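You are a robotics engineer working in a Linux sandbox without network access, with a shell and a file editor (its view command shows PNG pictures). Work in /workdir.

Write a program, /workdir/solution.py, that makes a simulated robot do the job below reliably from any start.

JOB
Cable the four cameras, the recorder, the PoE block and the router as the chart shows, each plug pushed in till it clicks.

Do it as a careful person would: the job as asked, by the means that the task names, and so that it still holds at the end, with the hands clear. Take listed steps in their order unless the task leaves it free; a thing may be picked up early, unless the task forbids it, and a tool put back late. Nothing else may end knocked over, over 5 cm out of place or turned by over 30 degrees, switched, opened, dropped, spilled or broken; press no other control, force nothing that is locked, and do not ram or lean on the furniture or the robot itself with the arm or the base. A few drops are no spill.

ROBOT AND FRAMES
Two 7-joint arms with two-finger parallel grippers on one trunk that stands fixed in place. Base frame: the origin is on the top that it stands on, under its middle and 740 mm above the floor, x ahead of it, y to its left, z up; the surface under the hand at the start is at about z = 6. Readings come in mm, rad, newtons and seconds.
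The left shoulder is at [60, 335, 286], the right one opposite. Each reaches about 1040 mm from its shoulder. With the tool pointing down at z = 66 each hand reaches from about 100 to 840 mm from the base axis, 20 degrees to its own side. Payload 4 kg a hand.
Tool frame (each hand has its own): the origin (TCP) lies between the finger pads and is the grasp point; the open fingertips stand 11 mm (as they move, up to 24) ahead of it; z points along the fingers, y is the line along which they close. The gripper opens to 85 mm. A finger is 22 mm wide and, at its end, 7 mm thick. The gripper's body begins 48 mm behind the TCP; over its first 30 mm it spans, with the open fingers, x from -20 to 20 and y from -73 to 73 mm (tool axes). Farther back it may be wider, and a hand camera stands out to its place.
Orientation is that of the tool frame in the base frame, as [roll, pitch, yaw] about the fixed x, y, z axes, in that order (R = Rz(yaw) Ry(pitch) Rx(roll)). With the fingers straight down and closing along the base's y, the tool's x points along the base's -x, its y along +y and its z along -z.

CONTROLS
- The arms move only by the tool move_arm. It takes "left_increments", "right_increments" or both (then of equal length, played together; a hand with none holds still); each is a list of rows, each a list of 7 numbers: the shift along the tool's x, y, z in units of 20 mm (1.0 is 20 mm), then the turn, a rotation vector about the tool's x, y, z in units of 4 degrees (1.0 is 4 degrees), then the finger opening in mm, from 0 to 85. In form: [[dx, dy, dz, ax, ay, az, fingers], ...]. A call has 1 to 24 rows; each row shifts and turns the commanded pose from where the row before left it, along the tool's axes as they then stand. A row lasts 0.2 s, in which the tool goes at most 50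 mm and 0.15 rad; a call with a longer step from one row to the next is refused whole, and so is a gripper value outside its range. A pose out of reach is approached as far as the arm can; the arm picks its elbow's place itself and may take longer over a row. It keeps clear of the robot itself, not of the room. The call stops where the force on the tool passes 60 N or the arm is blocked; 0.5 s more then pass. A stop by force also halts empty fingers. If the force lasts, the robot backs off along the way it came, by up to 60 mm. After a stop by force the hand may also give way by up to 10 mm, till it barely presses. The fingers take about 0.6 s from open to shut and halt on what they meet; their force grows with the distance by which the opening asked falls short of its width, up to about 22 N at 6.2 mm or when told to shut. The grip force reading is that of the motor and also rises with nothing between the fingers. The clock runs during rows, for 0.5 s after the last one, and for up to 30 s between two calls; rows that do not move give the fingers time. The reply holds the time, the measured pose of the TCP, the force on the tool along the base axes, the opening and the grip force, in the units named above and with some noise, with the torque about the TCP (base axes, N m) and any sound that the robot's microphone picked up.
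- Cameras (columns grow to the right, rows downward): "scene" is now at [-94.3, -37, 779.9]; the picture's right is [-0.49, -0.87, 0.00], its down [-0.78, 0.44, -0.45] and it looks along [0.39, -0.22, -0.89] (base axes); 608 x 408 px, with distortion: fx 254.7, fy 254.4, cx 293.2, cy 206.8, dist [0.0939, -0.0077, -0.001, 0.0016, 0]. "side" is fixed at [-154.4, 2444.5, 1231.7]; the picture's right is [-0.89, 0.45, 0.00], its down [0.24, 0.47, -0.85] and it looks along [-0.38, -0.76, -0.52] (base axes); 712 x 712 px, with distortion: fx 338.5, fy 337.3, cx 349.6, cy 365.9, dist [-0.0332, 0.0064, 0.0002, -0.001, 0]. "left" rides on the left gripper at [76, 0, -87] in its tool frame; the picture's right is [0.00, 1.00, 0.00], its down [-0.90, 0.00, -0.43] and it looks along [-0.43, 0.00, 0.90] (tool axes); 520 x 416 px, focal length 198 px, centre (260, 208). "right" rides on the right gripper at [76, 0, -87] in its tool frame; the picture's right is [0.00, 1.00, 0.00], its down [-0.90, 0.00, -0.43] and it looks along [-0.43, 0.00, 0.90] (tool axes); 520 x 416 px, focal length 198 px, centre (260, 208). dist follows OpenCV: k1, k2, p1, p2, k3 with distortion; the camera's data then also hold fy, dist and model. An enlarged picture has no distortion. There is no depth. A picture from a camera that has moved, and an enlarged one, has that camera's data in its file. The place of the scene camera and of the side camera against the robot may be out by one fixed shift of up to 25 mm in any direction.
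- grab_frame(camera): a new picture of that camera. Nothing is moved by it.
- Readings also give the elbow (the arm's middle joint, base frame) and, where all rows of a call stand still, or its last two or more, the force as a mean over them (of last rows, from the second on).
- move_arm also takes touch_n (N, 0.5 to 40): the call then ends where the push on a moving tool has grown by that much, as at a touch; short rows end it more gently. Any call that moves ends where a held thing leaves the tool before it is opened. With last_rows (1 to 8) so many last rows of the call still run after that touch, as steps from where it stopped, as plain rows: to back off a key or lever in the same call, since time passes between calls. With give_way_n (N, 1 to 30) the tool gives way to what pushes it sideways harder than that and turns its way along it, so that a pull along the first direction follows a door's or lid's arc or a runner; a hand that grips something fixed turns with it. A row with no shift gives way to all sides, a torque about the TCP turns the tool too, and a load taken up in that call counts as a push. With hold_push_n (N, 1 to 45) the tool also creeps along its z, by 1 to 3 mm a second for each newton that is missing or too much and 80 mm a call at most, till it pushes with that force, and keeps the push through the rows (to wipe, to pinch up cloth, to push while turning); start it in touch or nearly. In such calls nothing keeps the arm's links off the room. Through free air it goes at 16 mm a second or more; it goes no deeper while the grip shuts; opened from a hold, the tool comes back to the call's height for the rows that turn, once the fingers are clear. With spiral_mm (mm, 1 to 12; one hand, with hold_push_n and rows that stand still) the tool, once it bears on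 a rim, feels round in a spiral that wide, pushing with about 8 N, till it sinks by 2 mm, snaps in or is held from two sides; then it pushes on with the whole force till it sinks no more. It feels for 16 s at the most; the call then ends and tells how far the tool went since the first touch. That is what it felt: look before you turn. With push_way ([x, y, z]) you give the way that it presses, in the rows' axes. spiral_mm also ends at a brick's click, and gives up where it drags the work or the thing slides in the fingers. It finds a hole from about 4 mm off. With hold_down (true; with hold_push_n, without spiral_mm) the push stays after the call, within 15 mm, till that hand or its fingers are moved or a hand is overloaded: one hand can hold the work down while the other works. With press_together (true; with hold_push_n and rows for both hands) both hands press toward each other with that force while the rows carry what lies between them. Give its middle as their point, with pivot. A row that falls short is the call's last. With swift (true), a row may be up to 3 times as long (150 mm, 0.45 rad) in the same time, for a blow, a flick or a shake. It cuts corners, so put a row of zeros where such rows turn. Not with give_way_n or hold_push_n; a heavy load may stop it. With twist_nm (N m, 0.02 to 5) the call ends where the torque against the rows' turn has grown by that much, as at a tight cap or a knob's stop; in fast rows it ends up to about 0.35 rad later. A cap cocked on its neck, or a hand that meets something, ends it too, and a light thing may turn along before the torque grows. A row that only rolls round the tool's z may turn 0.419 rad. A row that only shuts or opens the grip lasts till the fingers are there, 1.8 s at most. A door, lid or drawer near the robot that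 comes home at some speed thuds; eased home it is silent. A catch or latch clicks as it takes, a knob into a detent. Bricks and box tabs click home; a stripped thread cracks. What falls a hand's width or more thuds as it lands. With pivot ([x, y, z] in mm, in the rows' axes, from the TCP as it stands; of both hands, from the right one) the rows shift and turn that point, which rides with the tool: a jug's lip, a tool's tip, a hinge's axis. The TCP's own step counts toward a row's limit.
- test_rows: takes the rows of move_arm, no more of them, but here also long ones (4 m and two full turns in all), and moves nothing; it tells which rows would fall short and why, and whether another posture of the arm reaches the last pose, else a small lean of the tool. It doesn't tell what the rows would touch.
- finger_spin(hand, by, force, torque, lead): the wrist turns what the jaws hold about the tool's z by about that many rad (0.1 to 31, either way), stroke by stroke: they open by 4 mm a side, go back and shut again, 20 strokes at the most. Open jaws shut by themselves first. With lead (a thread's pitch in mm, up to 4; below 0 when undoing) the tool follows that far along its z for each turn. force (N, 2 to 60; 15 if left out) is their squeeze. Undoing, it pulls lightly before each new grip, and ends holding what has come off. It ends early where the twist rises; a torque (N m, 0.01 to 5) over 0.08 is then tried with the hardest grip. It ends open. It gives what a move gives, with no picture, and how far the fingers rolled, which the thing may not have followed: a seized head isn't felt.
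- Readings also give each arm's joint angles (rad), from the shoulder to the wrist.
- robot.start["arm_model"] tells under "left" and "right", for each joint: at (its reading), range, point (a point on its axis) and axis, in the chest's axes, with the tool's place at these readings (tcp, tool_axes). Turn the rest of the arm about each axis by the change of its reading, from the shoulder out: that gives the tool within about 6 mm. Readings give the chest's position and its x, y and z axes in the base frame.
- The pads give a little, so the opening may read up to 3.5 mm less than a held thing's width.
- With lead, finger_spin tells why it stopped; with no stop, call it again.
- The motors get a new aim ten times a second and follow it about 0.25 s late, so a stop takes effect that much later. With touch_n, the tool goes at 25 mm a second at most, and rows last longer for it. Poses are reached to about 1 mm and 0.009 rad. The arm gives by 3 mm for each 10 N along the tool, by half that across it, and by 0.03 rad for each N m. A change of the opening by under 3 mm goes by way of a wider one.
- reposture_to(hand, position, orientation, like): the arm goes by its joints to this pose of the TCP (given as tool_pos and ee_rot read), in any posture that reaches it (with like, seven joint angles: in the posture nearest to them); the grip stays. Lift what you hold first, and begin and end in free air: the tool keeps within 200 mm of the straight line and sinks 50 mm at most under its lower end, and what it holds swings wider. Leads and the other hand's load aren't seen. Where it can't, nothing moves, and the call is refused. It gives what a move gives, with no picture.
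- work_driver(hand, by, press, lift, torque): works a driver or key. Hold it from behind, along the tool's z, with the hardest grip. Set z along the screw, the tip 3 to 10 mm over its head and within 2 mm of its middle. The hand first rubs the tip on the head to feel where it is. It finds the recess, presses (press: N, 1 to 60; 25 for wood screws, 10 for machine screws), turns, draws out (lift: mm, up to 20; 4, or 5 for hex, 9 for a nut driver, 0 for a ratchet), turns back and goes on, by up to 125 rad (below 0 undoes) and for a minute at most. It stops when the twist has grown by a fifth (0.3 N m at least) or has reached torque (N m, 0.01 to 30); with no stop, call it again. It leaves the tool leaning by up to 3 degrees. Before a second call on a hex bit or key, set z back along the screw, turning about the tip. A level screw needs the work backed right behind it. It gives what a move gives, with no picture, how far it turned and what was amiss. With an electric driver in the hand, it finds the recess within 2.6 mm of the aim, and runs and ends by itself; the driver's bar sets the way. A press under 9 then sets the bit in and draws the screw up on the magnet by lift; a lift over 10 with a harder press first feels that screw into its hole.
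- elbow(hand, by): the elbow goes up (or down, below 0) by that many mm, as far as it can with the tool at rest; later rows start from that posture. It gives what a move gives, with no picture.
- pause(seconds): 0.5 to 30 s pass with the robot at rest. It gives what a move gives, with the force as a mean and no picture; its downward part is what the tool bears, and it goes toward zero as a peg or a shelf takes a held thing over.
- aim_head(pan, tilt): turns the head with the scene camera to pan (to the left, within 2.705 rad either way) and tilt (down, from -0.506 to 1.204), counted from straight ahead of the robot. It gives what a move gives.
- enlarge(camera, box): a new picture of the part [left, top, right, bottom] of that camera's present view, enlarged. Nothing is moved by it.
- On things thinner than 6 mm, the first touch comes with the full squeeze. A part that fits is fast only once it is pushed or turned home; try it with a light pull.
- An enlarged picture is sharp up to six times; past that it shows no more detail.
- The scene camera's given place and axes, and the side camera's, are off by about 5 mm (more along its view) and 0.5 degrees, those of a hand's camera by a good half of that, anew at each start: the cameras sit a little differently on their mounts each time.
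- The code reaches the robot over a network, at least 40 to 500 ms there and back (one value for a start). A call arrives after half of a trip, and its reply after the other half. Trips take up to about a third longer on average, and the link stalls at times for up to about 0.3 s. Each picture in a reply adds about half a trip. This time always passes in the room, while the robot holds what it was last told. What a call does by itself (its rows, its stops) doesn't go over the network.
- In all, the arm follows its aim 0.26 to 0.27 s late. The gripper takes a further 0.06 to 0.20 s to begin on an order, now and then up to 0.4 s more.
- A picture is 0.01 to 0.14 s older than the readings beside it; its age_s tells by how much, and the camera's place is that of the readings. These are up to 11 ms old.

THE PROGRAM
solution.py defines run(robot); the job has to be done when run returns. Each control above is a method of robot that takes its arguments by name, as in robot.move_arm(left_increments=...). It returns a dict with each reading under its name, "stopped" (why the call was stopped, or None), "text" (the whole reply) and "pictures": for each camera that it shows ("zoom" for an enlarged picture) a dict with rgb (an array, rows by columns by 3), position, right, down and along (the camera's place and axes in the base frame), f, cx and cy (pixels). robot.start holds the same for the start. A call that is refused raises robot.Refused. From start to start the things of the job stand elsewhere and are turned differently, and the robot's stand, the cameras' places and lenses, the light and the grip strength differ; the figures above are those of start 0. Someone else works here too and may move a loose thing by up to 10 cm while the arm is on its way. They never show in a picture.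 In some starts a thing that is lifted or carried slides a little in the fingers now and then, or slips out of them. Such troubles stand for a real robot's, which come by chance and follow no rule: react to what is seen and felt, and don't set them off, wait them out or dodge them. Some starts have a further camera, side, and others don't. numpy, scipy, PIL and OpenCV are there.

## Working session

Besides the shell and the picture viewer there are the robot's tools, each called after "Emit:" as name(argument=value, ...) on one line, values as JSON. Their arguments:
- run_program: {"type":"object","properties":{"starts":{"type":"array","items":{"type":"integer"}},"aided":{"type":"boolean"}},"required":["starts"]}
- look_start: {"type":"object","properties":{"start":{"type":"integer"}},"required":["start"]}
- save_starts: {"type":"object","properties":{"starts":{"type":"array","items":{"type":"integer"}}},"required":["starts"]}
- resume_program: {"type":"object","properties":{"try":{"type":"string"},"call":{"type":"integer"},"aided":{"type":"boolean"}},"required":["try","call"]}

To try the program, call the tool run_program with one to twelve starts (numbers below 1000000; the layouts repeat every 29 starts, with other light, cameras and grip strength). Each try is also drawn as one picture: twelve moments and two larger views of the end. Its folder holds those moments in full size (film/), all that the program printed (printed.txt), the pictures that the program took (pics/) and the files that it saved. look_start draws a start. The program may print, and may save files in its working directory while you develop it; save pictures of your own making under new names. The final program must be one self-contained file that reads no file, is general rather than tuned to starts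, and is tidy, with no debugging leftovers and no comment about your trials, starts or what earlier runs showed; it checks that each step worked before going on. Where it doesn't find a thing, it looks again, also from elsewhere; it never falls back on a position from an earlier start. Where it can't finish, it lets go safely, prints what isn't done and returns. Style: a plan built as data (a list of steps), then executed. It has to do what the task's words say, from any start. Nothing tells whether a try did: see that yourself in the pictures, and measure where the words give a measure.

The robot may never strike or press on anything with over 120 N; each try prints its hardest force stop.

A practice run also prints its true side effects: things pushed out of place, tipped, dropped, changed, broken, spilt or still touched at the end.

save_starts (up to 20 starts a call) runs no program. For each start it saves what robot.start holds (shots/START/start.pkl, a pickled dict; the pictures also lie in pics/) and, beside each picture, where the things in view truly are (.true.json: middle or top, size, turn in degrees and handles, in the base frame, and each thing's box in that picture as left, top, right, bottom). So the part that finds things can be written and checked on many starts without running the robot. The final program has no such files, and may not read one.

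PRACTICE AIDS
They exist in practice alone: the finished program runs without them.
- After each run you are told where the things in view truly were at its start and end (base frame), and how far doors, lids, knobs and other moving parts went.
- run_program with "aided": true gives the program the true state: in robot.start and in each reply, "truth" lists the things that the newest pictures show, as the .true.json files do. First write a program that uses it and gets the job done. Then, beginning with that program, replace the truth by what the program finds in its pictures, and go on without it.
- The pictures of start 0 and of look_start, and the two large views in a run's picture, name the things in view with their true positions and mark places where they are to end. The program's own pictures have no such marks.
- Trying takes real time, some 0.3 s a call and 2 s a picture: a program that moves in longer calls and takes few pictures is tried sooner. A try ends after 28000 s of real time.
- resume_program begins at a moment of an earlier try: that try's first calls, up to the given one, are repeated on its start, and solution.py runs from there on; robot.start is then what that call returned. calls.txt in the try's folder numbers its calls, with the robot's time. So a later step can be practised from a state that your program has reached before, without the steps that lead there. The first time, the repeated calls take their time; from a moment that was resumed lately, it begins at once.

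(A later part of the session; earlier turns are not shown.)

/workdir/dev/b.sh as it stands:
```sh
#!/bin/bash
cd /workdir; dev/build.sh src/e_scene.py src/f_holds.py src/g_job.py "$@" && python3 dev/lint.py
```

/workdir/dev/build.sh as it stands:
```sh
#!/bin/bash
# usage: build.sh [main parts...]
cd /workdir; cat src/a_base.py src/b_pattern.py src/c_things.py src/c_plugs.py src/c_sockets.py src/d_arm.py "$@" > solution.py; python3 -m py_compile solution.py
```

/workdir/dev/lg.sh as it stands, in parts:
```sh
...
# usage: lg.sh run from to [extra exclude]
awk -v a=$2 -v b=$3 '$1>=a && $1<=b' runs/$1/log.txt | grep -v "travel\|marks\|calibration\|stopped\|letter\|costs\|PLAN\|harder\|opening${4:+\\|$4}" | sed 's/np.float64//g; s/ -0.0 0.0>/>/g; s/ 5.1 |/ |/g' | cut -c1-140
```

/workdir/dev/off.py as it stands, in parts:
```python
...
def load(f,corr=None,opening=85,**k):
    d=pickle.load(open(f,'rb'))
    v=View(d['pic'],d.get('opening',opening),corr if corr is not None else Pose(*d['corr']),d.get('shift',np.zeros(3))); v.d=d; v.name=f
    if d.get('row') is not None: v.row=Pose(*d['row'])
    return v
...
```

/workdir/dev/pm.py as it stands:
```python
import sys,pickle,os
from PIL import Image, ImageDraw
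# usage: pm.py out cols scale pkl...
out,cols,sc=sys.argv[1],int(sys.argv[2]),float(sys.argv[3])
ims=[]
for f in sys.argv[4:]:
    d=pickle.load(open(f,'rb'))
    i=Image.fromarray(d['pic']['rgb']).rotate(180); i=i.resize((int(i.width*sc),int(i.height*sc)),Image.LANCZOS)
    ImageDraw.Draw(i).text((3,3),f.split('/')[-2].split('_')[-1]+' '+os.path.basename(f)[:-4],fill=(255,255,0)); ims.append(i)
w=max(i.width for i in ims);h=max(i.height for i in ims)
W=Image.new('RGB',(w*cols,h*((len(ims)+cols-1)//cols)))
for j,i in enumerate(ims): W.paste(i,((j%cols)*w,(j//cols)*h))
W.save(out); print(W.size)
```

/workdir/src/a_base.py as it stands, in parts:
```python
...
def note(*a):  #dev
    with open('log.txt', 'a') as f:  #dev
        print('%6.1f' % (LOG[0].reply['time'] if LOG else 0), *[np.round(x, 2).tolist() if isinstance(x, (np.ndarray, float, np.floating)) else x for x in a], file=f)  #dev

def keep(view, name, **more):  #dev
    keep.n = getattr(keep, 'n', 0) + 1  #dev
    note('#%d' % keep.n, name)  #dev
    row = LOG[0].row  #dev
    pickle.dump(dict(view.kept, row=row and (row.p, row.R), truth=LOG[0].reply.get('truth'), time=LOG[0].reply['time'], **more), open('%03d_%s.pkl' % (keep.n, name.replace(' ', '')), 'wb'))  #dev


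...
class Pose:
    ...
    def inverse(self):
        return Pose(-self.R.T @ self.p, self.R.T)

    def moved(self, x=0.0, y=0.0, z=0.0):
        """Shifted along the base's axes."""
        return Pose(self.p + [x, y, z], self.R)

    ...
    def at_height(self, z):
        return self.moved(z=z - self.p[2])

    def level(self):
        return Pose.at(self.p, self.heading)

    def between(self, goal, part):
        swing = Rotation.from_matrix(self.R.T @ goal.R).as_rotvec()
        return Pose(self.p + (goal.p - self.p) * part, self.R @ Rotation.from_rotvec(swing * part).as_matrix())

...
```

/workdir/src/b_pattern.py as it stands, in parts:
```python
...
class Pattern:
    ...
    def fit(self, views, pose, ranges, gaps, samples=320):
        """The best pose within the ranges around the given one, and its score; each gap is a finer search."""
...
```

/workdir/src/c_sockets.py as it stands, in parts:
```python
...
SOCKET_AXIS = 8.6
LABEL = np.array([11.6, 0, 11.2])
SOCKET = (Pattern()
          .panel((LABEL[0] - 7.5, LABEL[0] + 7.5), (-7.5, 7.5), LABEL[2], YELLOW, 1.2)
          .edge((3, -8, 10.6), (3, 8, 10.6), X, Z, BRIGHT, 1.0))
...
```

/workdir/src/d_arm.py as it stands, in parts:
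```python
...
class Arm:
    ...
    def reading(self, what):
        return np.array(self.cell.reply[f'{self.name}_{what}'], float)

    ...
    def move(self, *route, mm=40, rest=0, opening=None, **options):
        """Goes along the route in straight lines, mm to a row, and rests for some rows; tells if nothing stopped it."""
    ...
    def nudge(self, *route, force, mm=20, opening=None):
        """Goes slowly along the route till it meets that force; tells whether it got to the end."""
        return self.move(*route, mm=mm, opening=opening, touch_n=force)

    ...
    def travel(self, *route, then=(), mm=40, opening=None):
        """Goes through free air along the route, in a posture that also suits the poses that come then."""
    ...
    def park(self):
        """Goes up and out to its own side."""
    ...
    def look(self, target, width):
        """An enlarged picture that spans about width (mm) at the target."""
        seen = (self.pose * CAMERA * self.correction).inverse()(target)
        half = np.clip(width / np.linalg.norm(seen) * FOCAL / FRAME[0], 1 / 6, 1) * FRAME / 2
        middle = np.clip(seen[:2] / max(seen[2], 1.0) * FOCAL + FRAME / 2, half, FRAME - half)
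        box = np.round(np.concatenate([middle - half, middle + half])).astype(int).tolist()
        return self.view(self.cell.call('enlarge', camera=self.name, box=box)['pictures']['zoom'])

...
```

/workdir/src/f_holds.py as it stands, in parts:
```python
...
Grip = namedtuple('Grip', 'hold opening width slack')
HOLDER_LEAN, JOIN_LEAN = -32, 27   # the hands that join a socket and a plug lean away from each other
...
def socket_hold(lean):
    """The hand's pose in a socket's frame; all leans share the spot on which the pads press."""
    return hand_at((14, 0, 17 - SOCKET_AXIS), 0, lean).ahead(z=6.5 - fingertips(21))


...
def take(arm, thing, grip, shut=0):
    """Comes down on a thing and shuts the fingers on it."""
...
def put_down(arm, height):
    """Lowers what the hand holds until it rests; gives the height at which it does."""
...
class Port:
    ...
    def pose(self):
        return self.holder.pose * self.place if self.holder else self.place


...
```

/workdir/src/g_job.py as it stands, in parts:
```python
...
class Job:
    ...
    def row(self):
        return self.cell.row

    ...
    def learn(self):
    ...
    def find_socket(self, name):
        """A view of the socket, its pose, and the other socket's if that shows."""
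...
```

Emit:
run_program(starts=[0,4,6])

```text
start 0: the program ran to its end; ended at 242 s after 111 calls; force stops 0; side effects: rig cam c socket is still touched; rig orange plug a is still touched; picture: runs/021_start0/film.png
truly, at the start (base frame, mm): white patch lead middle [246.0, 79.0, 3.0]; first white patch plug middle [341.0, 128.0, 5.0], turned -88.0 degrees; second white patch plug middle [344.0, 36.0, 5.0], turned -88.0 degrees; red patch lead middle [193.0, -157.0, 4.0]; first red patch plug middle [294.0, -128.0, 5.0], turned -100.0 degrees; second red patch plug middle [281.0, -215.0, 12.0], turned -98.0 degrees; orange patch lead middle [152.0, 144.0, 5.0]; first orange patch plug middle [245.0, 199.0, 5.0], turned -84.0 degrees; second orange patch plug middle [252.0, 105.0, 5.0], turned -85.0 degrees; black patch lead middle [238.0, -410.0, 3.0]; first black patch plug middle [343.0, -423.0, 5.0], turned -123.0 degrees; second black patch plug middle [294.0, -501.0, 5.0], turned -123.0 degrees; purple patch lead middle [226.0, -43.0, 3.0]; first purple patch plug middle [327.0, -11.0, 5.0], turned -98.0 degrees; second purple patch plug middle [314.0, -102.0, 5.0], turned -98.0 degrees; pink patch lead middle [221.0, -271.0, 3.0]
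truly, at the end (base frame, mm): white patch lead middle [245.0, 80.0, 3.0]; first white patch plug middle [339.0, 132.0, 5.0], turned -87.0 degrees; second white patch plug middle [344.0, 36.0, 5.0], turned -88.0 degrees; red patch lead middle [193.0, -157.0, 4.0]; first red patch plug middle [294.0, -128.0, 5.0], turned -100.0 degrees; second red patch plug middle [281.0, -215.0, 12.0], turned -98.0 degrees; orange patch lead middle [316.0, 54.0, 9.0]; first orange patch plug middle [414.0, 122.0, 9.0], turned -89.0 degrees; second orange patch plug middle [405.0, -11.0, 16.0], turned -90.0 degrees; black patch lead middle [238.0, -410.0, 3.0]; purple patch lead middle [225.0, -42.0, 3.0]; first purple patch plug middle [327.0, -6.0, 5.0], turned -96.0 degrees; second purple patch plug middle [314.0, -102.0, 5.0], turned -98.0 degrees; pink patch lead middle [221.0, -271.0, 3.0]; first pink patch plug middle [302.0, -197.0, 5.0], turned -73.0 degrees; second pink patch plug middle [326.0, -295.0, 5.0], turned -76.0 degrees

start 4: the program crashed; ended at 158 s after 74 calls; force stops 0; side effects: rig orange plug a is still touched; rig cam c socket does not stay where it was left; picture: runs/021_start4/film.png
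truly, at the start (base frame, mm): white patch lead middle [198.0, -84.0, 5.0]; first white patch plug middle [265.0, -7.0, 5.0], turned -67.0 degrees; second white patch plug middle [301.0, -70.0, 5.0], turned -58.0 degrees; red patch lead middle [267.0, -213.0, 3.0]; first red patch plug middle [372.0, -193.0, 5.0], turned -105.0 degrees; second red patch plug middle [349.0, -282.0, 5.0], turned -105.0 degrees; orange patch lead middle [149.0, 90.0, 3.0]; first orange patch plug middle [249.0, 125.0, 5.0], turned -97.0 degrees; second orange patch plug middle [239.0, 34.0, 5.0], turned -96.0 degrees; black patch lead middle [202.0, -536.0, 3.0]; first black patch plug middle [278.0, -461.0, 5.0], turned -71.0 degrees; second black patch plug middle [308.0, -548.0, 5.0], turned -71.0 degrees; purple patch lead middle [267.0, -84.0, 3.0]; first purple patch plug middle [352.0, -18.0, 5.0], turned -78.0 degrees; second purple patch plug middle [369.0, -110.0, 5.0], turned -77.0 degrees; pink patch lead middle [223.0, -410.0, 3.0]
truly, at the end (base frame, mm): white patch lead middle [198.0, -84.0, 5.0]; first white patch plug middle [265.0, -7.0, 5.0], turned -66.0 degrees; second white patch plug middle [303.0, -74.0, 5.0], turned -61.0 degrees; red patch lead middle [267.0, -213.0, 3.0]; first red patch plug middle [372.0, -193.0, 5.0], turned -105.0 degrees; second red patch plug middle [349.0, -282.0, 5.0], turned -105.0 degrees; orange patch lead middle [258.0, -69.0, 42.0]; first orange patch plug middle [266.0, -28.0, 76.0], turned -90.0 degrees; second orange patch plug middle [405.0, -61.0, 16.0], turned -90.0 degrees; black patch lead middle [202.0, -536.0, 3.0]; first black patch plug middle [278.0, -461.0, 5.0], turned -71.0 degrees; purple patch lead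 middle [267.0, -84.0, 3.0]; first purple patch plug middle [352.0, -18.0, 5.0], turned -78.0 degrees; second purple patch plug middle [369.0, -110.0, 5.0], turned -77.0 degrees; pink patch lead middle [223.0, -410.0, 3.0]; first pink patch plug middle [288.0, -326.0, 5.0], turned -63.0 degrees
Traceback (most recent call last):
  File "solution.py", line 1631, in run
    L.load=L.pose.inverse()*socket; job.see_socket(L); socket=L.pose*L.load
                                    ~~~~~~~~~~~~~~^^^
  File "solution.py", line 1499, in see_socket
    raise Trouble('the socket does not sit well in the fingers')
<run_path>.Trouble: the socket does not sit well in the fingers

start 6: the program crashed; ended at 123 s after 57 calls; force stops 0; side effects: rig orange plug a is still touched; picture: runs/021_start6/film.png
truly, at the start (base frame, mm): white patch lead middle [226.0, -86.0, 3.0]; first white patch plug middle [324.0, -44.0, 5.0], turned -92.0 degrees; second white patch plug middle [321.0, -135.0, 5.0], turned -92.0 degrees; red patch lead middle [225.0, -362.0, 3.0]; first red patch plug middle [320.0, -313.0, 5.0], turned -89.0 degrees; second red patch plug middle [323.0, -405.0, 5.0], turned -88.0 degrees; orange patch lead middle [159.0, 145.0, 3.0]; first orange patch plug middle [259.0, 182.0, 5.0], turned -95.0 degrees; second orange patch plug middle [251.0, 90.0, 5.0], turned -95.0 degrees; black patch lead middle [243.0, -585.0, 3.0]; first black patch plug middle [330.0, -523.0, 5.0], turned -80.0 degrees; second black patch plug middle [346.0, -614.0, 5.0], turned -80.0 degrees; purple patch lead middle [183.0, -199.0, 3.0]; first purple patch plug middle [289.0, -188.0, 5.0], turned -110.0 degrees; second purple patch plug middle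 [258.0, -275.0, 5.0], turned -109.0 degrees; pink patch lead middle [175.0, -413.0, 5.0]
truly, at the end (base frame, mm): white patch lead middle [226.0, -86.0, 3.0]; first white patch plug middle [324.0, -44.0, 5.0], turned -92.0 degrees; second white patch plug middle [321.0, -136.0, 5.0], turned -92.0 degrees; red patch lead middle [225.0, -362.0, 3.0]; first red patch plug middle [320.0, -313.0, 5.0], turned -89.0 degrees; second red patch plug middle [323.0, -405.0, 5.0], turned -88.0 degrees; orange patch lead middle [233.0, -71.0, 16.0]; first orange patch plug middle [280.0, 36.0, 30.0], turned -53.0 degrees; second orange patch plug middle [355.0, -111.0, 16.0], turned -90.0 degrees; black patch lead middle [243.0, -585.0, 3.0]; first black patch plug middle [330.0, -523.0, 5.0], turned -80.0 degrees; purple patch lead middle [183.0, -199.0, 3.0]; first purple patch plug middle [289.0, -188.0, 5.0], turned -110.0 degrees; second purple patch plug middle [258.0, -275.0, 5.0], turned -109.0 degrees; pink patch lead middle [175.0, -413.0, 5.0]; first pink patch plug middle [272.0, -371.0, 5.0], turned -92.0 degrees
Traceback (most recent call last):
  File "solution.py", line 1629, in run
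    arm=job.fetch('orange','camera C')
  File "solution.py", line 1338, in fetch
    see_held(arm, colour)
    ~~~~~~~~^^^^^^^^^^^^^
  File "solution.py", line 1020, in see_held
    raise Trouble(f'the {colour} plug does not sit well in the fingers')
<run_path>.Trouble: the orange plug does not sit well in the fingers
```

```bash
cd /workdir; for s in 0 4 6; do echo == $s; awk '$1>=100' runs/021_start$s/log.txt | grep -v "travel\|letter\|#" | sed 's/np.float64//g; s/ -0.0 0.0>/>/g; s/the force on the tool changed by as much as was asked; the c//' | cut -c1-150 | tail -32; done
```

```text
== 0
 126.4 RELAY 19 13 to <-68.0 36.1 4.3 | -0.0>
 136.3 take right 13.6 [0.4, -0.48, 0.02] [-0.3, -0.1, 0.5]
 147.5    stopped right  <339.7 88.0 28.8 | 179.9 0.5 -179.9> [0.1, 0.4, 0.4]
 154.4 plugs orange [((0.71), <-25.3 39.6 4.3 | 8.9>)]
 154.4 choice right 27 True swing -8.88
 161.7 inspect orange <-25.9 39.9 3.9 | 8.5 0.3 -0.9> 0.72 0.55 0.63
 161.7 grip 28 True
 168.7 take right 13.5 [0.11, 0.6, -0.54] [0.7, -0.2, 1.7]
 170.5 held orange <-0.5 0.4 -0.3 | 0.5 -0.1 -0.3> 0.49 0.68 front 6.88
 182.8 socket <13.2 131.1 7.9 | -6.7> 0.76
 182.8 socket <112.1 80.5 7.9 | 0.5> 0.77
 185.6 socket near <111.5 80.7 8.8 | 1.2 1.5 1.2> 0.8 lean 10
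 192.6 take left 21.0 [-0.01, 0.14, 0.58] [-0.3, 0.1, 0.6]
 203.7    stopped left  <434.8 121.9 34.8 | 179.9 10.2 179.9> [1.2, 0.2, 1.2]
 203.7 landed <8.6 68.9 8.3 | 0.0 -0.2 0.1> [1.2, 0.2, 1.2]
 208.1 leant [1.4, 0.5, 1.2]
 208.1 socket held <-0.3 0.5 -0.0 | -0.0 0.0 -0.0> 0.82 0.76 front 2.11
 216.8 start hole [-0.0, -0.07, 6.78] 0.79 dz 0.0 [1.1, -0.4, 1.0] 21.0 10.4
 219.2 down0 hole [-0.0, -0.94, 5.15] 0.8 dz -1.6 [1.6, -0.7, 0.5] 21.0 10.7
 221.5 down1 hole [-0.0, -0.82, 3.88] 0.8 dz -2.4 [-0.7, -0.1, 4.9] 21.0 9.9
 223.8 down2 hole [-0.0, -0.98, 3.22] 0.8 dz -2.8 [-0.9, 0.5, 6.0] 21.0 10.8
 226.2 down3 hole [-0.0, -1.23, 1.83] 0.8 dz -3.7 [-1.7, 1.1, 7.6] 21.0 10.6
 228.5 down4 hole [-0.0, -1.37, 1.33] 0.8 dz -4.2 [-0.6, -0.4, 8.9] 21.0 10.5
 230.8 eased hole [-0.0, -1.31, 0.03] 0.81 dz -5.0 [-0.6, -0.4, 6.5] 21.0 10.4
 233.1 gripped hole [-0.0, -1.35, 0.17] 0.81 dz -5.0 [-0.1, -0.3, 5.0] 21.0 20.8
 234.7 held orange <-0.7 0.1 -0.3 | -0.2 0.3 -0.6> 0.69 0.8 front 7.6
 234.7 socket held <-1.7 -1.4 -0.0 | 0.5 -0.0 -0.0> 0.79 1.0 front 3.95
 234.7 plug from holder <0.6 -0.1 0.0 | 0.0 0.0 -0.0> 0.7 0.93
 234.7 notch <0.0 -0.0 0.7 | 0.0 -0.0 -0.0> 0.79
 239.2 probe [0.0, 0.0] [3.66, -0.02, -0.71] [0.1, 0.3, 1.3] [0.6, -0.2, 5.1]
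 241.8 poke [0.0, 0.0] [11.35, 0.16, -0.42] [-6.0, -0.2, -0.6] 1
 241.8 IN
== 4
 107.1 inspect orange <-112.1 98.1 4.1 | 50.9 1.9 -0.5> 0.71 0.54 0.59
 107.1 grip 28 True
 113.3 take right 13.2 [-0.17, -0.23, 0.06] [0.7, -0.4, 0.0]
 114.9 held orange <-0.9 -0.0 0.3 | 0.1 3.8 0.3> 0.36 0.44 front 6.4
 126.2 socket <101.4 86.5 7.8 | 2.4> 0.77
 126.2 socket <148.3 90.1 7.8 | 6.4> 0.76
 128.4 socket near <148.7 89.7 7.2 | 5.8 2.0 -2.0> 0.8 lean 10
 134.3 take left 20.6 [-1.45, -0.38, 0.08] [-0.9, -0.6, 0.0]
 138.0    stopped left  <560.8 90.8 68.8 | -174.8 10.1 179.9> [-0.1, -0.8, -1.6]
 140.0    stopped left  <580.2 92.5 73.5 | -175.2 9.5 179.9> [-0.8, 0.6, 0.6]
 142.7    stopped left the held thing left the tool; the commanded pose is now the  <534.6 86.5 71.8 | -176.5 9.8 -179.9> [0.1, -0.2, 0.0]
 153.9 landed <7.9 69.8 7.2 | 0.0 0.3 -0.0> [0.2, 0.1, 0.1]
 158.1 leant [-0.4, 0.3, 0.3]
 158.1 socket held <-8.7 1.4 0.0 | 3.5> -0.0 0.0 front 9.95
== 6
 100.8    stopped right  <347.6 -111.0 35.2 | 179.8 -1.8 -179.8> [-0.6, 0.8, -2.9]
 100.8 poke [0.0, 0.0] [11.9, 0.07, -0.53] [-0.6, 0.8, -2.9] 1
 107.2 plugs orange [((0.67), <-83.4 82.9 5.0 | 37.5>)]
 107.2 choice right 27 True swing -37.55
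 114.9 inspect orange <-83.6 83.2 3.9 | 37.1 1.3 -0.2> 0.7 0.5 0.6
 114.9 grip 28 True
 121.5 take right 13.1 [2.39, 1.11, -0.94] [0.0, -0.5, 0.2]
 123.1 held orange <-0.9 -0.2 -0.2 | -0.1 5.3 -0.1> 0.47 0.56 front 9.25
```

```bash
cd /workdir/runs; python3 ../dev/pm.py ../v/a.png 3 1.0 021_start4/*sockets.pkl 021_start4/*_socket.pkl 021_start4/*holder.pkl 019_start13/*sockets.pkl 2>&1 | tail -1; python3 ../dev/pm.py ../v/a.png 3 1.0 021_start4/*sockets.pkl 021_start4/*_socket.pkl $(ls 019_start13/*sockets.pkl | head -1) $(ls 019_start4/*sockets.pkl | head -3); grep -h -A8 "socket near" 019_start4/log.txt 019_start13/log.txt | grep "near\|stopped\|landed" | sed 's/the force on the tool changed by as much as was asked; the c//' | cut -c1-130 | head -24
```

```text
(1560, 2080)
(1560, 832)
 682.6 socket near <146.5 90.0 9.4 | 6.2 2.9 -1.6> 0.8 lean 10
 699.1    stopped left  <432.9 72.4 45.1 | 179.8 10.1 179.9> [0.0, -0.1, 0.3]
 699.1 landed <7.9 69.7 19.0 | -0.1 -0.1 0.1> [0.0, -0.1, 0.3]
 704.4    stopped left  <433.3 90.6 44.7 | 179.9 9.9 -179.7> [0.5, 0.0, 0.4]
 704.4 landed <8.2 87.8 18.6 | -0.0 0.1 -0.3> [0.5, 0.0, 0.4]
 709.7    stopped left  <433.2 104.0 45.6 | 179.7 9.9 179.7> [1.6, -0.2, 1.5]
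 709.7 landed <8.0 101.4 19.5 | -0.1 0.1 0.3> [1.6, -0.2, 1.5]
 721.9 socket near <26.6 102.8 8.8 | -3.4 -14.9 -12.4> 0.73 lean 10
 735.4    stopped left  <434.0 73.1 31.8 | 179.8 10.0 180.0> [0.4, 0.1, 0.3]
 735.4 landed <7.9 70.4 6.0 | -0.1 0.0 0.0> [0.4, 0.1, 0.3]
 741.5    stopped left  <446.8 72.7 28.1 | 179.8 -32.1 179.8> [0.6, 0.4, -0.2]
 183.0 socket near <149.3 89.2 3.1 | -0.2 -1.3 0.4> 0.82 lean 10
 196.7    stopped left  <441.1 181.3 68.0 | 179.8 9.9 179.9> [1.4, 0.6, -1.1]
 206.9    stopped left  <384.6 173.8 38.5 | 180.0 10.3 -179.9> [1.6, -0.6, -0.2]
 206.9 landed <8.5 70.5 11.3 | -0.0 -0.3 -0.1> [1.6, -0.6, -0.2]
 213.6    stopped left  <384.3 189.1 37.6 | 179.9 9.9 180.0> [1.0, -0.8, 0.7]
 213.6 landed <8.0 85.9 10.4 | -0.1 0.1 0.0> [1.0, -0.8, 0.7]
 220.4    stopped left  <396.6 190.0 29.1 | -179.8 -32.0 179.8> [2.2, 0.0, -0.3]
 360.6 socket near <19.4 90.4 7.4 | 6.4 -13.7 -4.0> 0.82 lean 10
 365.6    stopped left  <396.1 195.1 36.2 | -173.5 9.9 179.8> [1.1, 0.5, 0.8]
 375.5 socket near <19.2 90.3 7.8 | 6.4 -13.8 -4.4> 0.82 lean 10
 380.4    stopped left  <394.7 195.4 35.9 | -173.5 9.9 -180.0> [-0.1, 0.0, 1.6]
 391.4    stopped left  <384.5 173.6 36.6 | -179.9 9.9 -179.9> [-0.5, 1.5, 0.8]
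 391.4 landed <8.7 70.3 7.7 | 0.1 0.1 -0.1> [-0.5, 1.5, 0.8]
```

View /workdir/v/a.png

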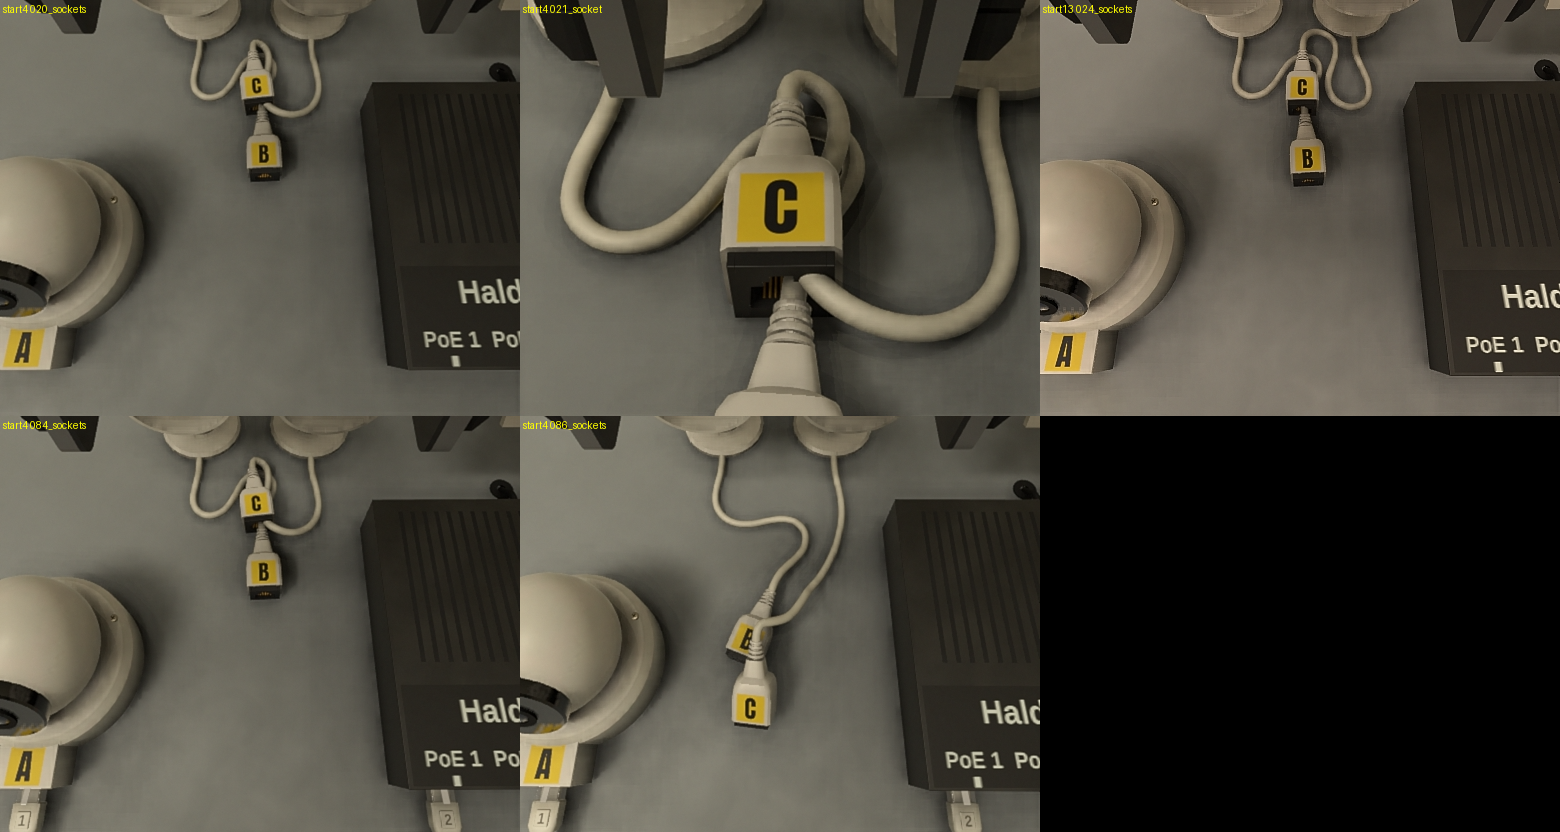

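```bash
cd /workdir; cat > src/z_exp.py <<'E'

def run(robot):
    job=Job(robot); c=job.cell; L,R=c.left,c.right
    job.learn(); row=job.row; R.park()
    view,socket,other=job.find_socket('camera C'); note('other',other and row.inverse()*other)
    goal=row*Pose((8,70,SOCKET_AXIS)); lean=10
    route=[p*socket_hold(lean) for p in (socket.moved(z=45),socket,socket.moved(z=35),goal.moved(z=30),goal)]+[goal*socket_hold(-26)]
    L.travel(route[0].at_height(150),route[0],then=route[1:],opening=34)
    views=[view,L.look(socket(LABEL),120)]; keep(views[1],'near')
    socket,score=SOCKET.fit(views,socket,(6,4,8,15,15,10),(1.5,0.8)); note('near',row.inverse()*socket,score)
    socket=socket.level().at_height(socket.p[2] if socket.p[2]>SOCKET_AXIS+2 else SOCKET_AXIS)
    take(L,socket,Grip(socket_hold(lean),32,21,3))
    L.load=Pose(L.load.p*(1,0,1),socket_hold(lean).R.T)
    def shot(n):
        keep(L.look((L.pose*L.load)([10,0,-25]),200),n); note(n,row.inverse()*L.pose*L.load,L.reading('contact_force'),L.reading('opening'))
    for z in (15,35,55):
        L.nudge(socket.moved(z=z)*L.load.inverse(),force=20); L.move(rest=2); shot('up%d'%z)
    top=socket.moved(z=55)
    for u in (.2,.4,.6,.8,1):
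        L.nudge(top.between(goal.moved(z=30),u)*L.load.inverse(),force=20); L.move(rest=2); shot('fw%d'%(u*10))
    note('height',put_down(L,SOCKET_AXIS)); shot('down')
    s=L.aim*L.load
    L.nudge(*(s*socket_hold(a) for a in np.linspace(lean,HOLDER_LEAN,7)[1:]),force=15,mm=12); L.load=L.pose.inverse()*s; shot('leant')
    L.move(rest=12,hold_push_n=20,push_way=(L.pose.R.T@-Z).tolist()); note(c.reply['text'][:60]); shot('pushed')
    L.move(rest=3); shot('still')
    L.aim=L.pose; L.move(L.aim.moved(z=1),rest=3); shot('plus1')
E
dev/b.sh src/z_exp.py >/dev/null
```

```text
(no output)
```

Emit:
run_program(starts=[4,13,14,17,19,23])

```text
start 4: the program ran to its end; ended at 161 s after 99 calls; force stops 0; side effects: none; picture: runs/022_start4/film.png
truly, at the start (base frame, mm): white patch lead middle [198.0, -84.0, 5.0]; first white patch plug middle [265.0, -7.0, 5.0], turned -67.0 degrees; second white patch plug middle [301.0, -70.0, 5.0], turned -58.0 degrees; red patch lead middle [267.0, -213.0, 3.0]; first red patch plug middle [372.0, -193.0, 5.0], turned -105.0 degrees; second red patch plug middle [349.0, -282.0, 5.0], turned -105.0 degrees; orange patch lead middle [149.0, 90.0, 3.0]; first orange patch plug middle [249.0, 125.0, 5.0], turned -97.0 degrees; second orange patch plug middle [239.0, 34.0, 5.0], turned -96.0 degrees; black patch lead middle [202.0, -536.0, 3.0]; first black patch plug middle [278.0, -461.0, 5.0], turned -71.0 degrees; second black patch plug middle [308.0, -548.0, 5.0], turned -71.0 degrees; purple patch lead middle [267.0, -84.0, 3.0]; first purple patch plug middle [352.0, -18.0, 5.0], turned -78.0 degrees; second purple patch plug middle [369.0, -110.0, 5.0], turned -77.0 degrees; pink patch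 lead middle [223.0, -410.0, 3.0]
truly, at the end (base frame, mm): white patch lead middle [198.0, -84.0, 5.0]; first white patch plug middle [265.0, -7.0, 5.0], turned -67.0 degrees; second white patch plug middle [301.0, -70.0, 5.0], turned -58.0 degrees; red patch lead middle [267.0, -213.0, 3.0]; first red patch plug middle [372.0, -193.0, 5.0], turned -105.0 degrees; second red patch plug middle [349.0, -282.0, 5.0], turned -105.0 degrees; orange patch lead middle [149.0, 90.0, 3.0]; first orange patch plug middle [249.0, 125.0, 5.0], turned -97.0 degrees; second orange patch plug middle [239.0, 34.0, 5.0], turned -96.0 degrees; black patch lead middle [202.0, -536.0, 3.0]; first black patch plug middle [278.0, -461.0, 5.0], turned -71.0 degrees; second black patch plug middle [308.0, -548.0, 5.0], turned -71.0 degrees; purple patch lead middle [267.0, -84.0, 3.0]; first purple patch plug middle [352.0, -18.0, 5.0], turned -78.0 degrees; second purple patch plug middle [369.0, -110.0, 5.0], turned -77.0 degrees; pink patch lead middle [223.0, -410.0, 3.0]

start 13: the program ran to its end; ended at 109 s after 69 calls; force stops 0; side effects: rig cam c socket is still touched; picture: runs/022_start13/film.png
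truly, at the start (base frame, mm): white patch lead middle [121.0, 55.0, 3.0]; first white patch plug middle [210.0, 114.0, 5.0], turned -82.0 degrees; second white patch plug middle [223.0, 23.0, 5.0], turned -82.0 degrees; red patch lead middle [208.0, -147.0, 3.0]; first red patch plug middle [304.0, -100.0, 5.0], turned -90.0 degrees; second red patch plug middle [304.0, -192.0, 5.0], turned -90.0 degrees; orange patch lead middle [146.0, 220.0, 3.0]; first orange patch plug middle [250.0, 242.0, 5.0], turned -104.0 degrees; second orange patch plug middle [228.0, 152.0, 5.0], turned -104.0 degrees; black patch lead middle [213.0, -331.0, 3.0]; first black patch plug middle [319.0, -343.0, 5.0], turned -123.0 degrees; second black patch plug middle [270.0, -421.0, 5.0], turned -122.0 degrees; purple patch lead middle [209.0, -99.0, 6.0]; first purple patch plug middle [303.0, -51.0, 5.0], turned -89.0 degrees; second purple patch plug middle [305.0, -143.0, 5.0], turned -88.0 degrees; pink patch lead middle [140.0, -200.0, 5.0]
truly, at the end (base frame, mm): white patch lead middle [121.0, 55.0, 3.0]; red patch lead middle [208.0, -147.0, 3.0]; first red patch plug middle [304.0, -100.0, 5.0], turned -90.0 degrees; second red patch plug middle [304.0, -192.0, 5.0], turned -90.0 degrees; orange patch lead middle [146.0, 220.0, 3.0]; first orange patch plug middle [250.0, 242.0, 5.0], turned -104.0 degrees; black patch lead middle [213.0, -331.0, 3.0]; first black patch plug middle [319.0, -343.0, 5.0], turned -123.0 degrees; second black patch plug middle [270.0, -421.0, 5.0], turned -122.0 degrees; purple patch lead middle [209.0, -99.0, 6.0]; first purple patch plug middle [303.0, -51.0, 5.0], turned -89.0 degrees; second purple patch plug middle [305.0, -143.0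, 5.0], turned -88.0 degrees; pink patch lead middle [140.0, -200.0, 5.0]; first pink patch plug middle [227.0, -137.0, 5.0], turned -79.0 degrees; second pink patch plug middle [243.0, -228.0, 5.0], turned -80.0 degrees; second bench bullet lead socket middle [388.0, 169.0, 9.0], turned -90.0 degrees

start 14: the program crashed; ended at 101 s after 48 calls; force stops 0; side effects: none; picture: runs/022_start14/film.png
truly, at the start (base frame, mm): white patch lead middle [201.0, 116.0, 3.0]; first white patch plug middle [307.0, 128.0, 5.0], turned -109.0 degrees; second white patch plug middle [277.0, 41.0, 5.0], turned -109.0 degrees; red patch lead middle [222.0, -237.0, 4.0]; first red patch plug middle [287.0, -150.0, 5.0], turned -61.0 degrees; second red patch plug middle [326.0, -231.0, 5.0], turned -61.0 degrees; orange patch lead middle [263.0, 286.0, 3.0]; first orange patch plug middle [358.0, 335.0, 5.0], turned -88.0 degrees; second orange patch plug middle [361.0, 243.0, 5.0], turned -88.0 degrees; black patch lead middle [180.0, -392.0, 3.0]; first black patch plug middle [285.0, -408.0, 5.0], turned -124.0 degrees; second black patch plug middle [234.0, -484.0, 5.0], turned -124.0 degrees; purple patch lead middle [245.0, -14.0, 3.0]; first purple patch plug middle [349.0, 24.0, 5.0], turned -99.0 degrees; second purple patch plug middle [334.0, -67.0, 5.0], turned -99.0 degrees; pink patch lead middle [244.0, -315.0, 6.0]
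truly, at the end (base frame, mm): white patch lead middle [201.0, 116.0, 3.0]; first white patch plug middle [307.0, 128.0, 5.0], turned -109.0 degrees; second white patch plug middle [277.0, 41.0, 5.0], turned -109.0 degrees; red patch lead middle [222.0, -237.0, 4.0]; first red patch plug middle [287.0, -150.0, 5.0], turned -61.0 degrees; second red patch plug middle [326.0, -231.0, 5.0], turned -61.0 degrees; orange patch lead middle [263.0, 286.0, 3.0]; first orange patch plug middle [358.0, 335.0, 5.0], turned -88.0 degrees; second orange patch plug middle [361.0, 243.0, 5.0], turned -88.0 degrees; black patch lead middle [180.0, -392.0, 3.0]; first black patch plug middle [285.0, -408.0, 5.0], turned -124.0 degrees; second black patch plug middle [234.0, -484.0, 5.0], turned -124.0 degrees; purple patch lead middle [245.0, -14.0, 3.0]; first purple patch plug middle [349.0, 24.0, 5.0], turned -99.0 degrees; second purple patch plug middle [334.0, -67.0, 5.0], turned -99.0 degrees; pink patch lead middle [244.0, -315.0, 6.0]
Traceback (most recent call last):
  File "solution.py", line 1626, in run
    job.learn(); row=job.row; R.park()
    ~~~~~~~~~^^
  File "solution.py", line 1218, in learn
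    raise Trouble('the recorder was not found')
<run_path>.Trouble: the recorder was not found

start 17: the program ran to its end; ended at 114 s after 73 calls; force stops 0; side effects: rig cam c socket is still touched; picture: runs/022_start17/film.png
truly, at the start (base frame, mm): white patch lead middle [149.0, 10.0, 5.0]; first white patch plug middle [255.0, -3.0, 5.0], turned -123.0 degrees; red patch lead middle [198.0, -241.0, 3.0]; first red patch plug middle [293.0, -194.0, 5.0], turned -89.0 degrees; second red patch plug middle [295.0, -286.0, 5.0], turned -89.0 degrees; orange patch lead middle [160.0, 219.0, 3.0]; first orange patch plug middle [265.0, 231.0, 5.0], turned -109.0 degrees; second orange patch plug middle [235.0, 144.0, 5.0], turned -109.0 degrees; purple patch lead middle [186.0, -83.0, 3.0]; first purple patch plug middle [289.0, -54.0, 5.0], turned -100.0 degrees; second purple patch plug middle [273.0, -144.0, 5.0], turned -100.0 degrees; pink patch lead middle [166.0, -408.0, 5.0]; first bench bullet lead socket middle [486.0, 92.0, 10.0], turned -92.0 degrees; second bench bullet lead socket middle [533.0, 95.0, 10.0], turned -79.0 degrees; second bench bullet lead middle [552.0, 70.0, 12.0]; first bench bullet lead middle [540.0, 110.0, 4.0]
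truly, at the end (base frame, mm): white patch lead middle [149.0, 10.0, 5.0]; first white patch plug middle [255.0, -3.0, 5.0], turned -123.0 degrees; second white patch plug middle [203.0, -82.0, 5.0], turned -124.0 degrees; red patch lead middle [198.0, -241.0, 3.0]; first red patch plug middle [293.0, -194.0, 5.0], turned -89.0 degrees; second red patch plug middle [295.0, -286.0, 5.0], turned -89.0 degrees; orange patch lead middle [160.0, 219.0, 3.0]; first orange patch plug middle [265.0, 231.0, 5.0], turned -109.0 degrees; second orange patch plug middle [235.0, 144.0, 5.0], turned -109.0 degrees; black patch lead middle [104.0, -451.0, 3.0]; first black patch plug middle [198.0, -400.0, 5.0], turned -87.0 degrees; second black patch plug middle [203.0, -492.0, 5.0], turned -87.0 degrees; purple patch lead middle [186.0, -83.0, 3.0]; first purple patch plug middle [289.0, -54.0, 5.0], turned -100.0 degrees; second purple patch plug middle [273.0, -144.0, 5.0], turned -100.0 degrees; pink patch lead middle [166.0, -408.0, 5.0]
truly, parts that move: first purple patch plug latch turns from 0 (shut) to 8 (open) degrees: -0 at the start, -0 to -0 on the way, -0 at the end; first white patch plug latch turns from 0 (shut) to 8 (open) degrees: -0 at the start, -0 to -0 on the way, -0 at the end; second purple patch plug latch turns from 0 (shut) to 8 (open) degrees: -0 at the start, -0 to -0 on the way, -0 at the end; first red patch plug latch turns from 0 (shut) to 8 (open) degrees: -0 at the start, -0 to -0 on the way, -0 at the end; second red patch plug latch turns from 0 (shut) to 8 (open) degrees: -0 at the start, -0 to -0 on the way, -0 at the end

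start 19: the program ran to its end; ended at 98 s after 69 calls; force stops 0; side effects: rig cam c socket is still touched; picture: runs/022_start19/film.png
truly, at the start (base frame, mm): white patch lead middle [186.0, 155.0, 3.0]; first white patch plug middle [293.0, 156.0, 5.0], turned -115.0 degrees; second white patch plug middle [254.0, 72.0, 5.0], turned -115.0 degrees; red patch lead middle [236.0, -76.0, 5.0]; first red patch plug middle [334.0, -28.0, 5.0], turned -89.0 degrees; second red patch plug middle [331.0, -124.0, 5.0], turned -91.0 degrees; orange patch lead middle [183.0, 315.0, 3.0]; first orange patch plug middle [278.0, 362.0, 5.0], turned -89.0 degrees; second orange patch plug middle [280.0, 270.0, 5.0], turned -89.0 degrees; black patch lead middle [199.0, -258.0, 5.0]; first black patch plug middle [301.0, -220.0, 5.0], turned -96.0 degrees; second black patch plug middle [287.0, -320.0, 5.0], turned -99.0 degrees; purple patch lead middle [262.0, -17.0, 3.0]; first purple patch plug middle [364.0, 17.0, 5.0], turned -97.0 degrees; second purple patch plug middle [352.0, -74.0, 5.0], turned -97.0 degrees; pink patch lead middle [264.0, -208.0, 3.0]
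truly, at the end (base frame, mm): white patch lead middle [186.0, 155.0, 3.0]; first white patch plug middle [293.0, 156.0, 5.0], turned -115.0 degrees; second white patch plug middle [254.0, 72.0, 5.0], turned -115.0 degrees; red patch lead middle [236.0, -76.0, 5.0]; first red patch plug middle [334.0, -28.0, 5.0], turned -89.0 degrees; second red patch plug middle [331.0, -124.0, 5.0], turned -91.0 degrees; orange patch lead middle [183.0, 315.0, 3.0]; first orange patch plug middle [278.0, 362.0, 5.0], turned -89.0 degrees; second orange patch plug middle [280.0, 270.0, 5.0], turned -89.0 degrees; black patch lead middle [199.0, -258.0, 5.0]; first black patch plug middle [301.0, -220.0, 5.0], turned -96.0 degrees; second black patch plug middle [287.0, -320.0, 5.0], turned -99.0 degrees; purple patch lead middle [262.0, -17.0, 3.0]; first purple patch plug middle [364.0, 17.0, 5.0], turned -97.0 degrees; second purple patch plug middle [352.0, -74.0, 5.0], turned -97.0 degrees; pink patch lead middle [264.0, -208.0, 3.0]

start 23: the program crashed; ended at 59 s after 30 calls; force stops 1, the hardest at 60 N; side effects: none; picture: runs/022_start23/film.png
truly, at the start (base frame, mm): white patch lead middle [203.0, 107.0, 3.0]; first white patch plug middle [299.0, 155.0, 5.0], turned -89.0 degrees; second white patch plug middle [300.0, 63.0, 5.0], turned -89.0 degrees; red patch lead middle [189.0, -78.0, 3.0]; first red patch plug middle [286.0, -34.0, 5.0], turned -91.0 degrees; second red patch plug middle [284.0, -126.0, 5.0], turned -91.0 degrees; orange patch lead middle [219.0, 356.0, 3.0]; first orange patch plug middle [316.0, 400.0, 5.0], turned -91.0 degrees; second orange patch plug middle [314.0, 308.0, 5.0], turned -91.0 degrees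; black patch lead middle [209.0, -391.0, 3.0]; first black patch plug middle [291.0, -324.0, 5.0], turned -77.0 degrees; second black patch plug middle [313.0, -413.0, 5.0], turned -77.0 degrees; purple patch lead middle [220.0, 49.0, 5.0]; first purple patch plug middle [312.0, 104.0, 5.0], turned -85.0 degrees; second purple patch plug middle [318.0, 12.0, 5.0], turned -84.0 degrees; pink patch lead middle [172.0, -184.0, 3.0]
truly, at the end (base frame, mm): white patch lead middle [203.0, 107.0, 3.0]; first white patch plug middle [299.0, 155.0, 5.0], turned -89.0 degrees; second white patch plug middle [300.0, 63.0, 5.0], turned -89.0 degrees; red patch lead middle [189.0, -78.0, 3.0]; first red patch plug middle [286.0, -34.0, 5.0], turned -91.0 degrees; second red patch plug middle [284.0, -126.0, 5.0], turned -91.0 degrees; orange patch lead middle [219.0, 356.0, 3.0]; first orange patch plug middle [316.0, 400.0, 5.0], turned -91.0 degrees; second orange patch plug middle [314.0, 308.0, 5.0], turned -91.0 degrees; black patch lead middle [209.0, -391.0, 3.0]; first black patch plug middle [291.0, -324.0, 5.0], turned -77.0 degrees; second black patch plug middle [313.0, -413.0, 5.0], turned -77.0 degrees; purple patch lead middle [220.0, 49.0, 5.0]; first purple patch plug middle [312.0, 104.0, 5.0], turned -85.0 degrees; second purple patch plug middle [318.0, 12.0, 5.0], turned -84.0 degrees; pink patch lead middle [172.0, -184.0, 3.0]
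Traceback (most recent call last):
  File "solution.py", line 1630, in run
    L.travel(route[0].at_height(150),route[0],then=route[1:],opening=34)
    ~~~~~~~~^^^^^^^^^^^^^^^^^^^^^^^^^^^^^^^^^^^^^^^^^^^^^^^^^^^^^^^^^^^^
  File "solution.py", line 765, in travel
    raise Trouble(f'the {self.name} hand did not get where it was sent')
<run_path>.Trouble: the left hand did not get where it was sent
```

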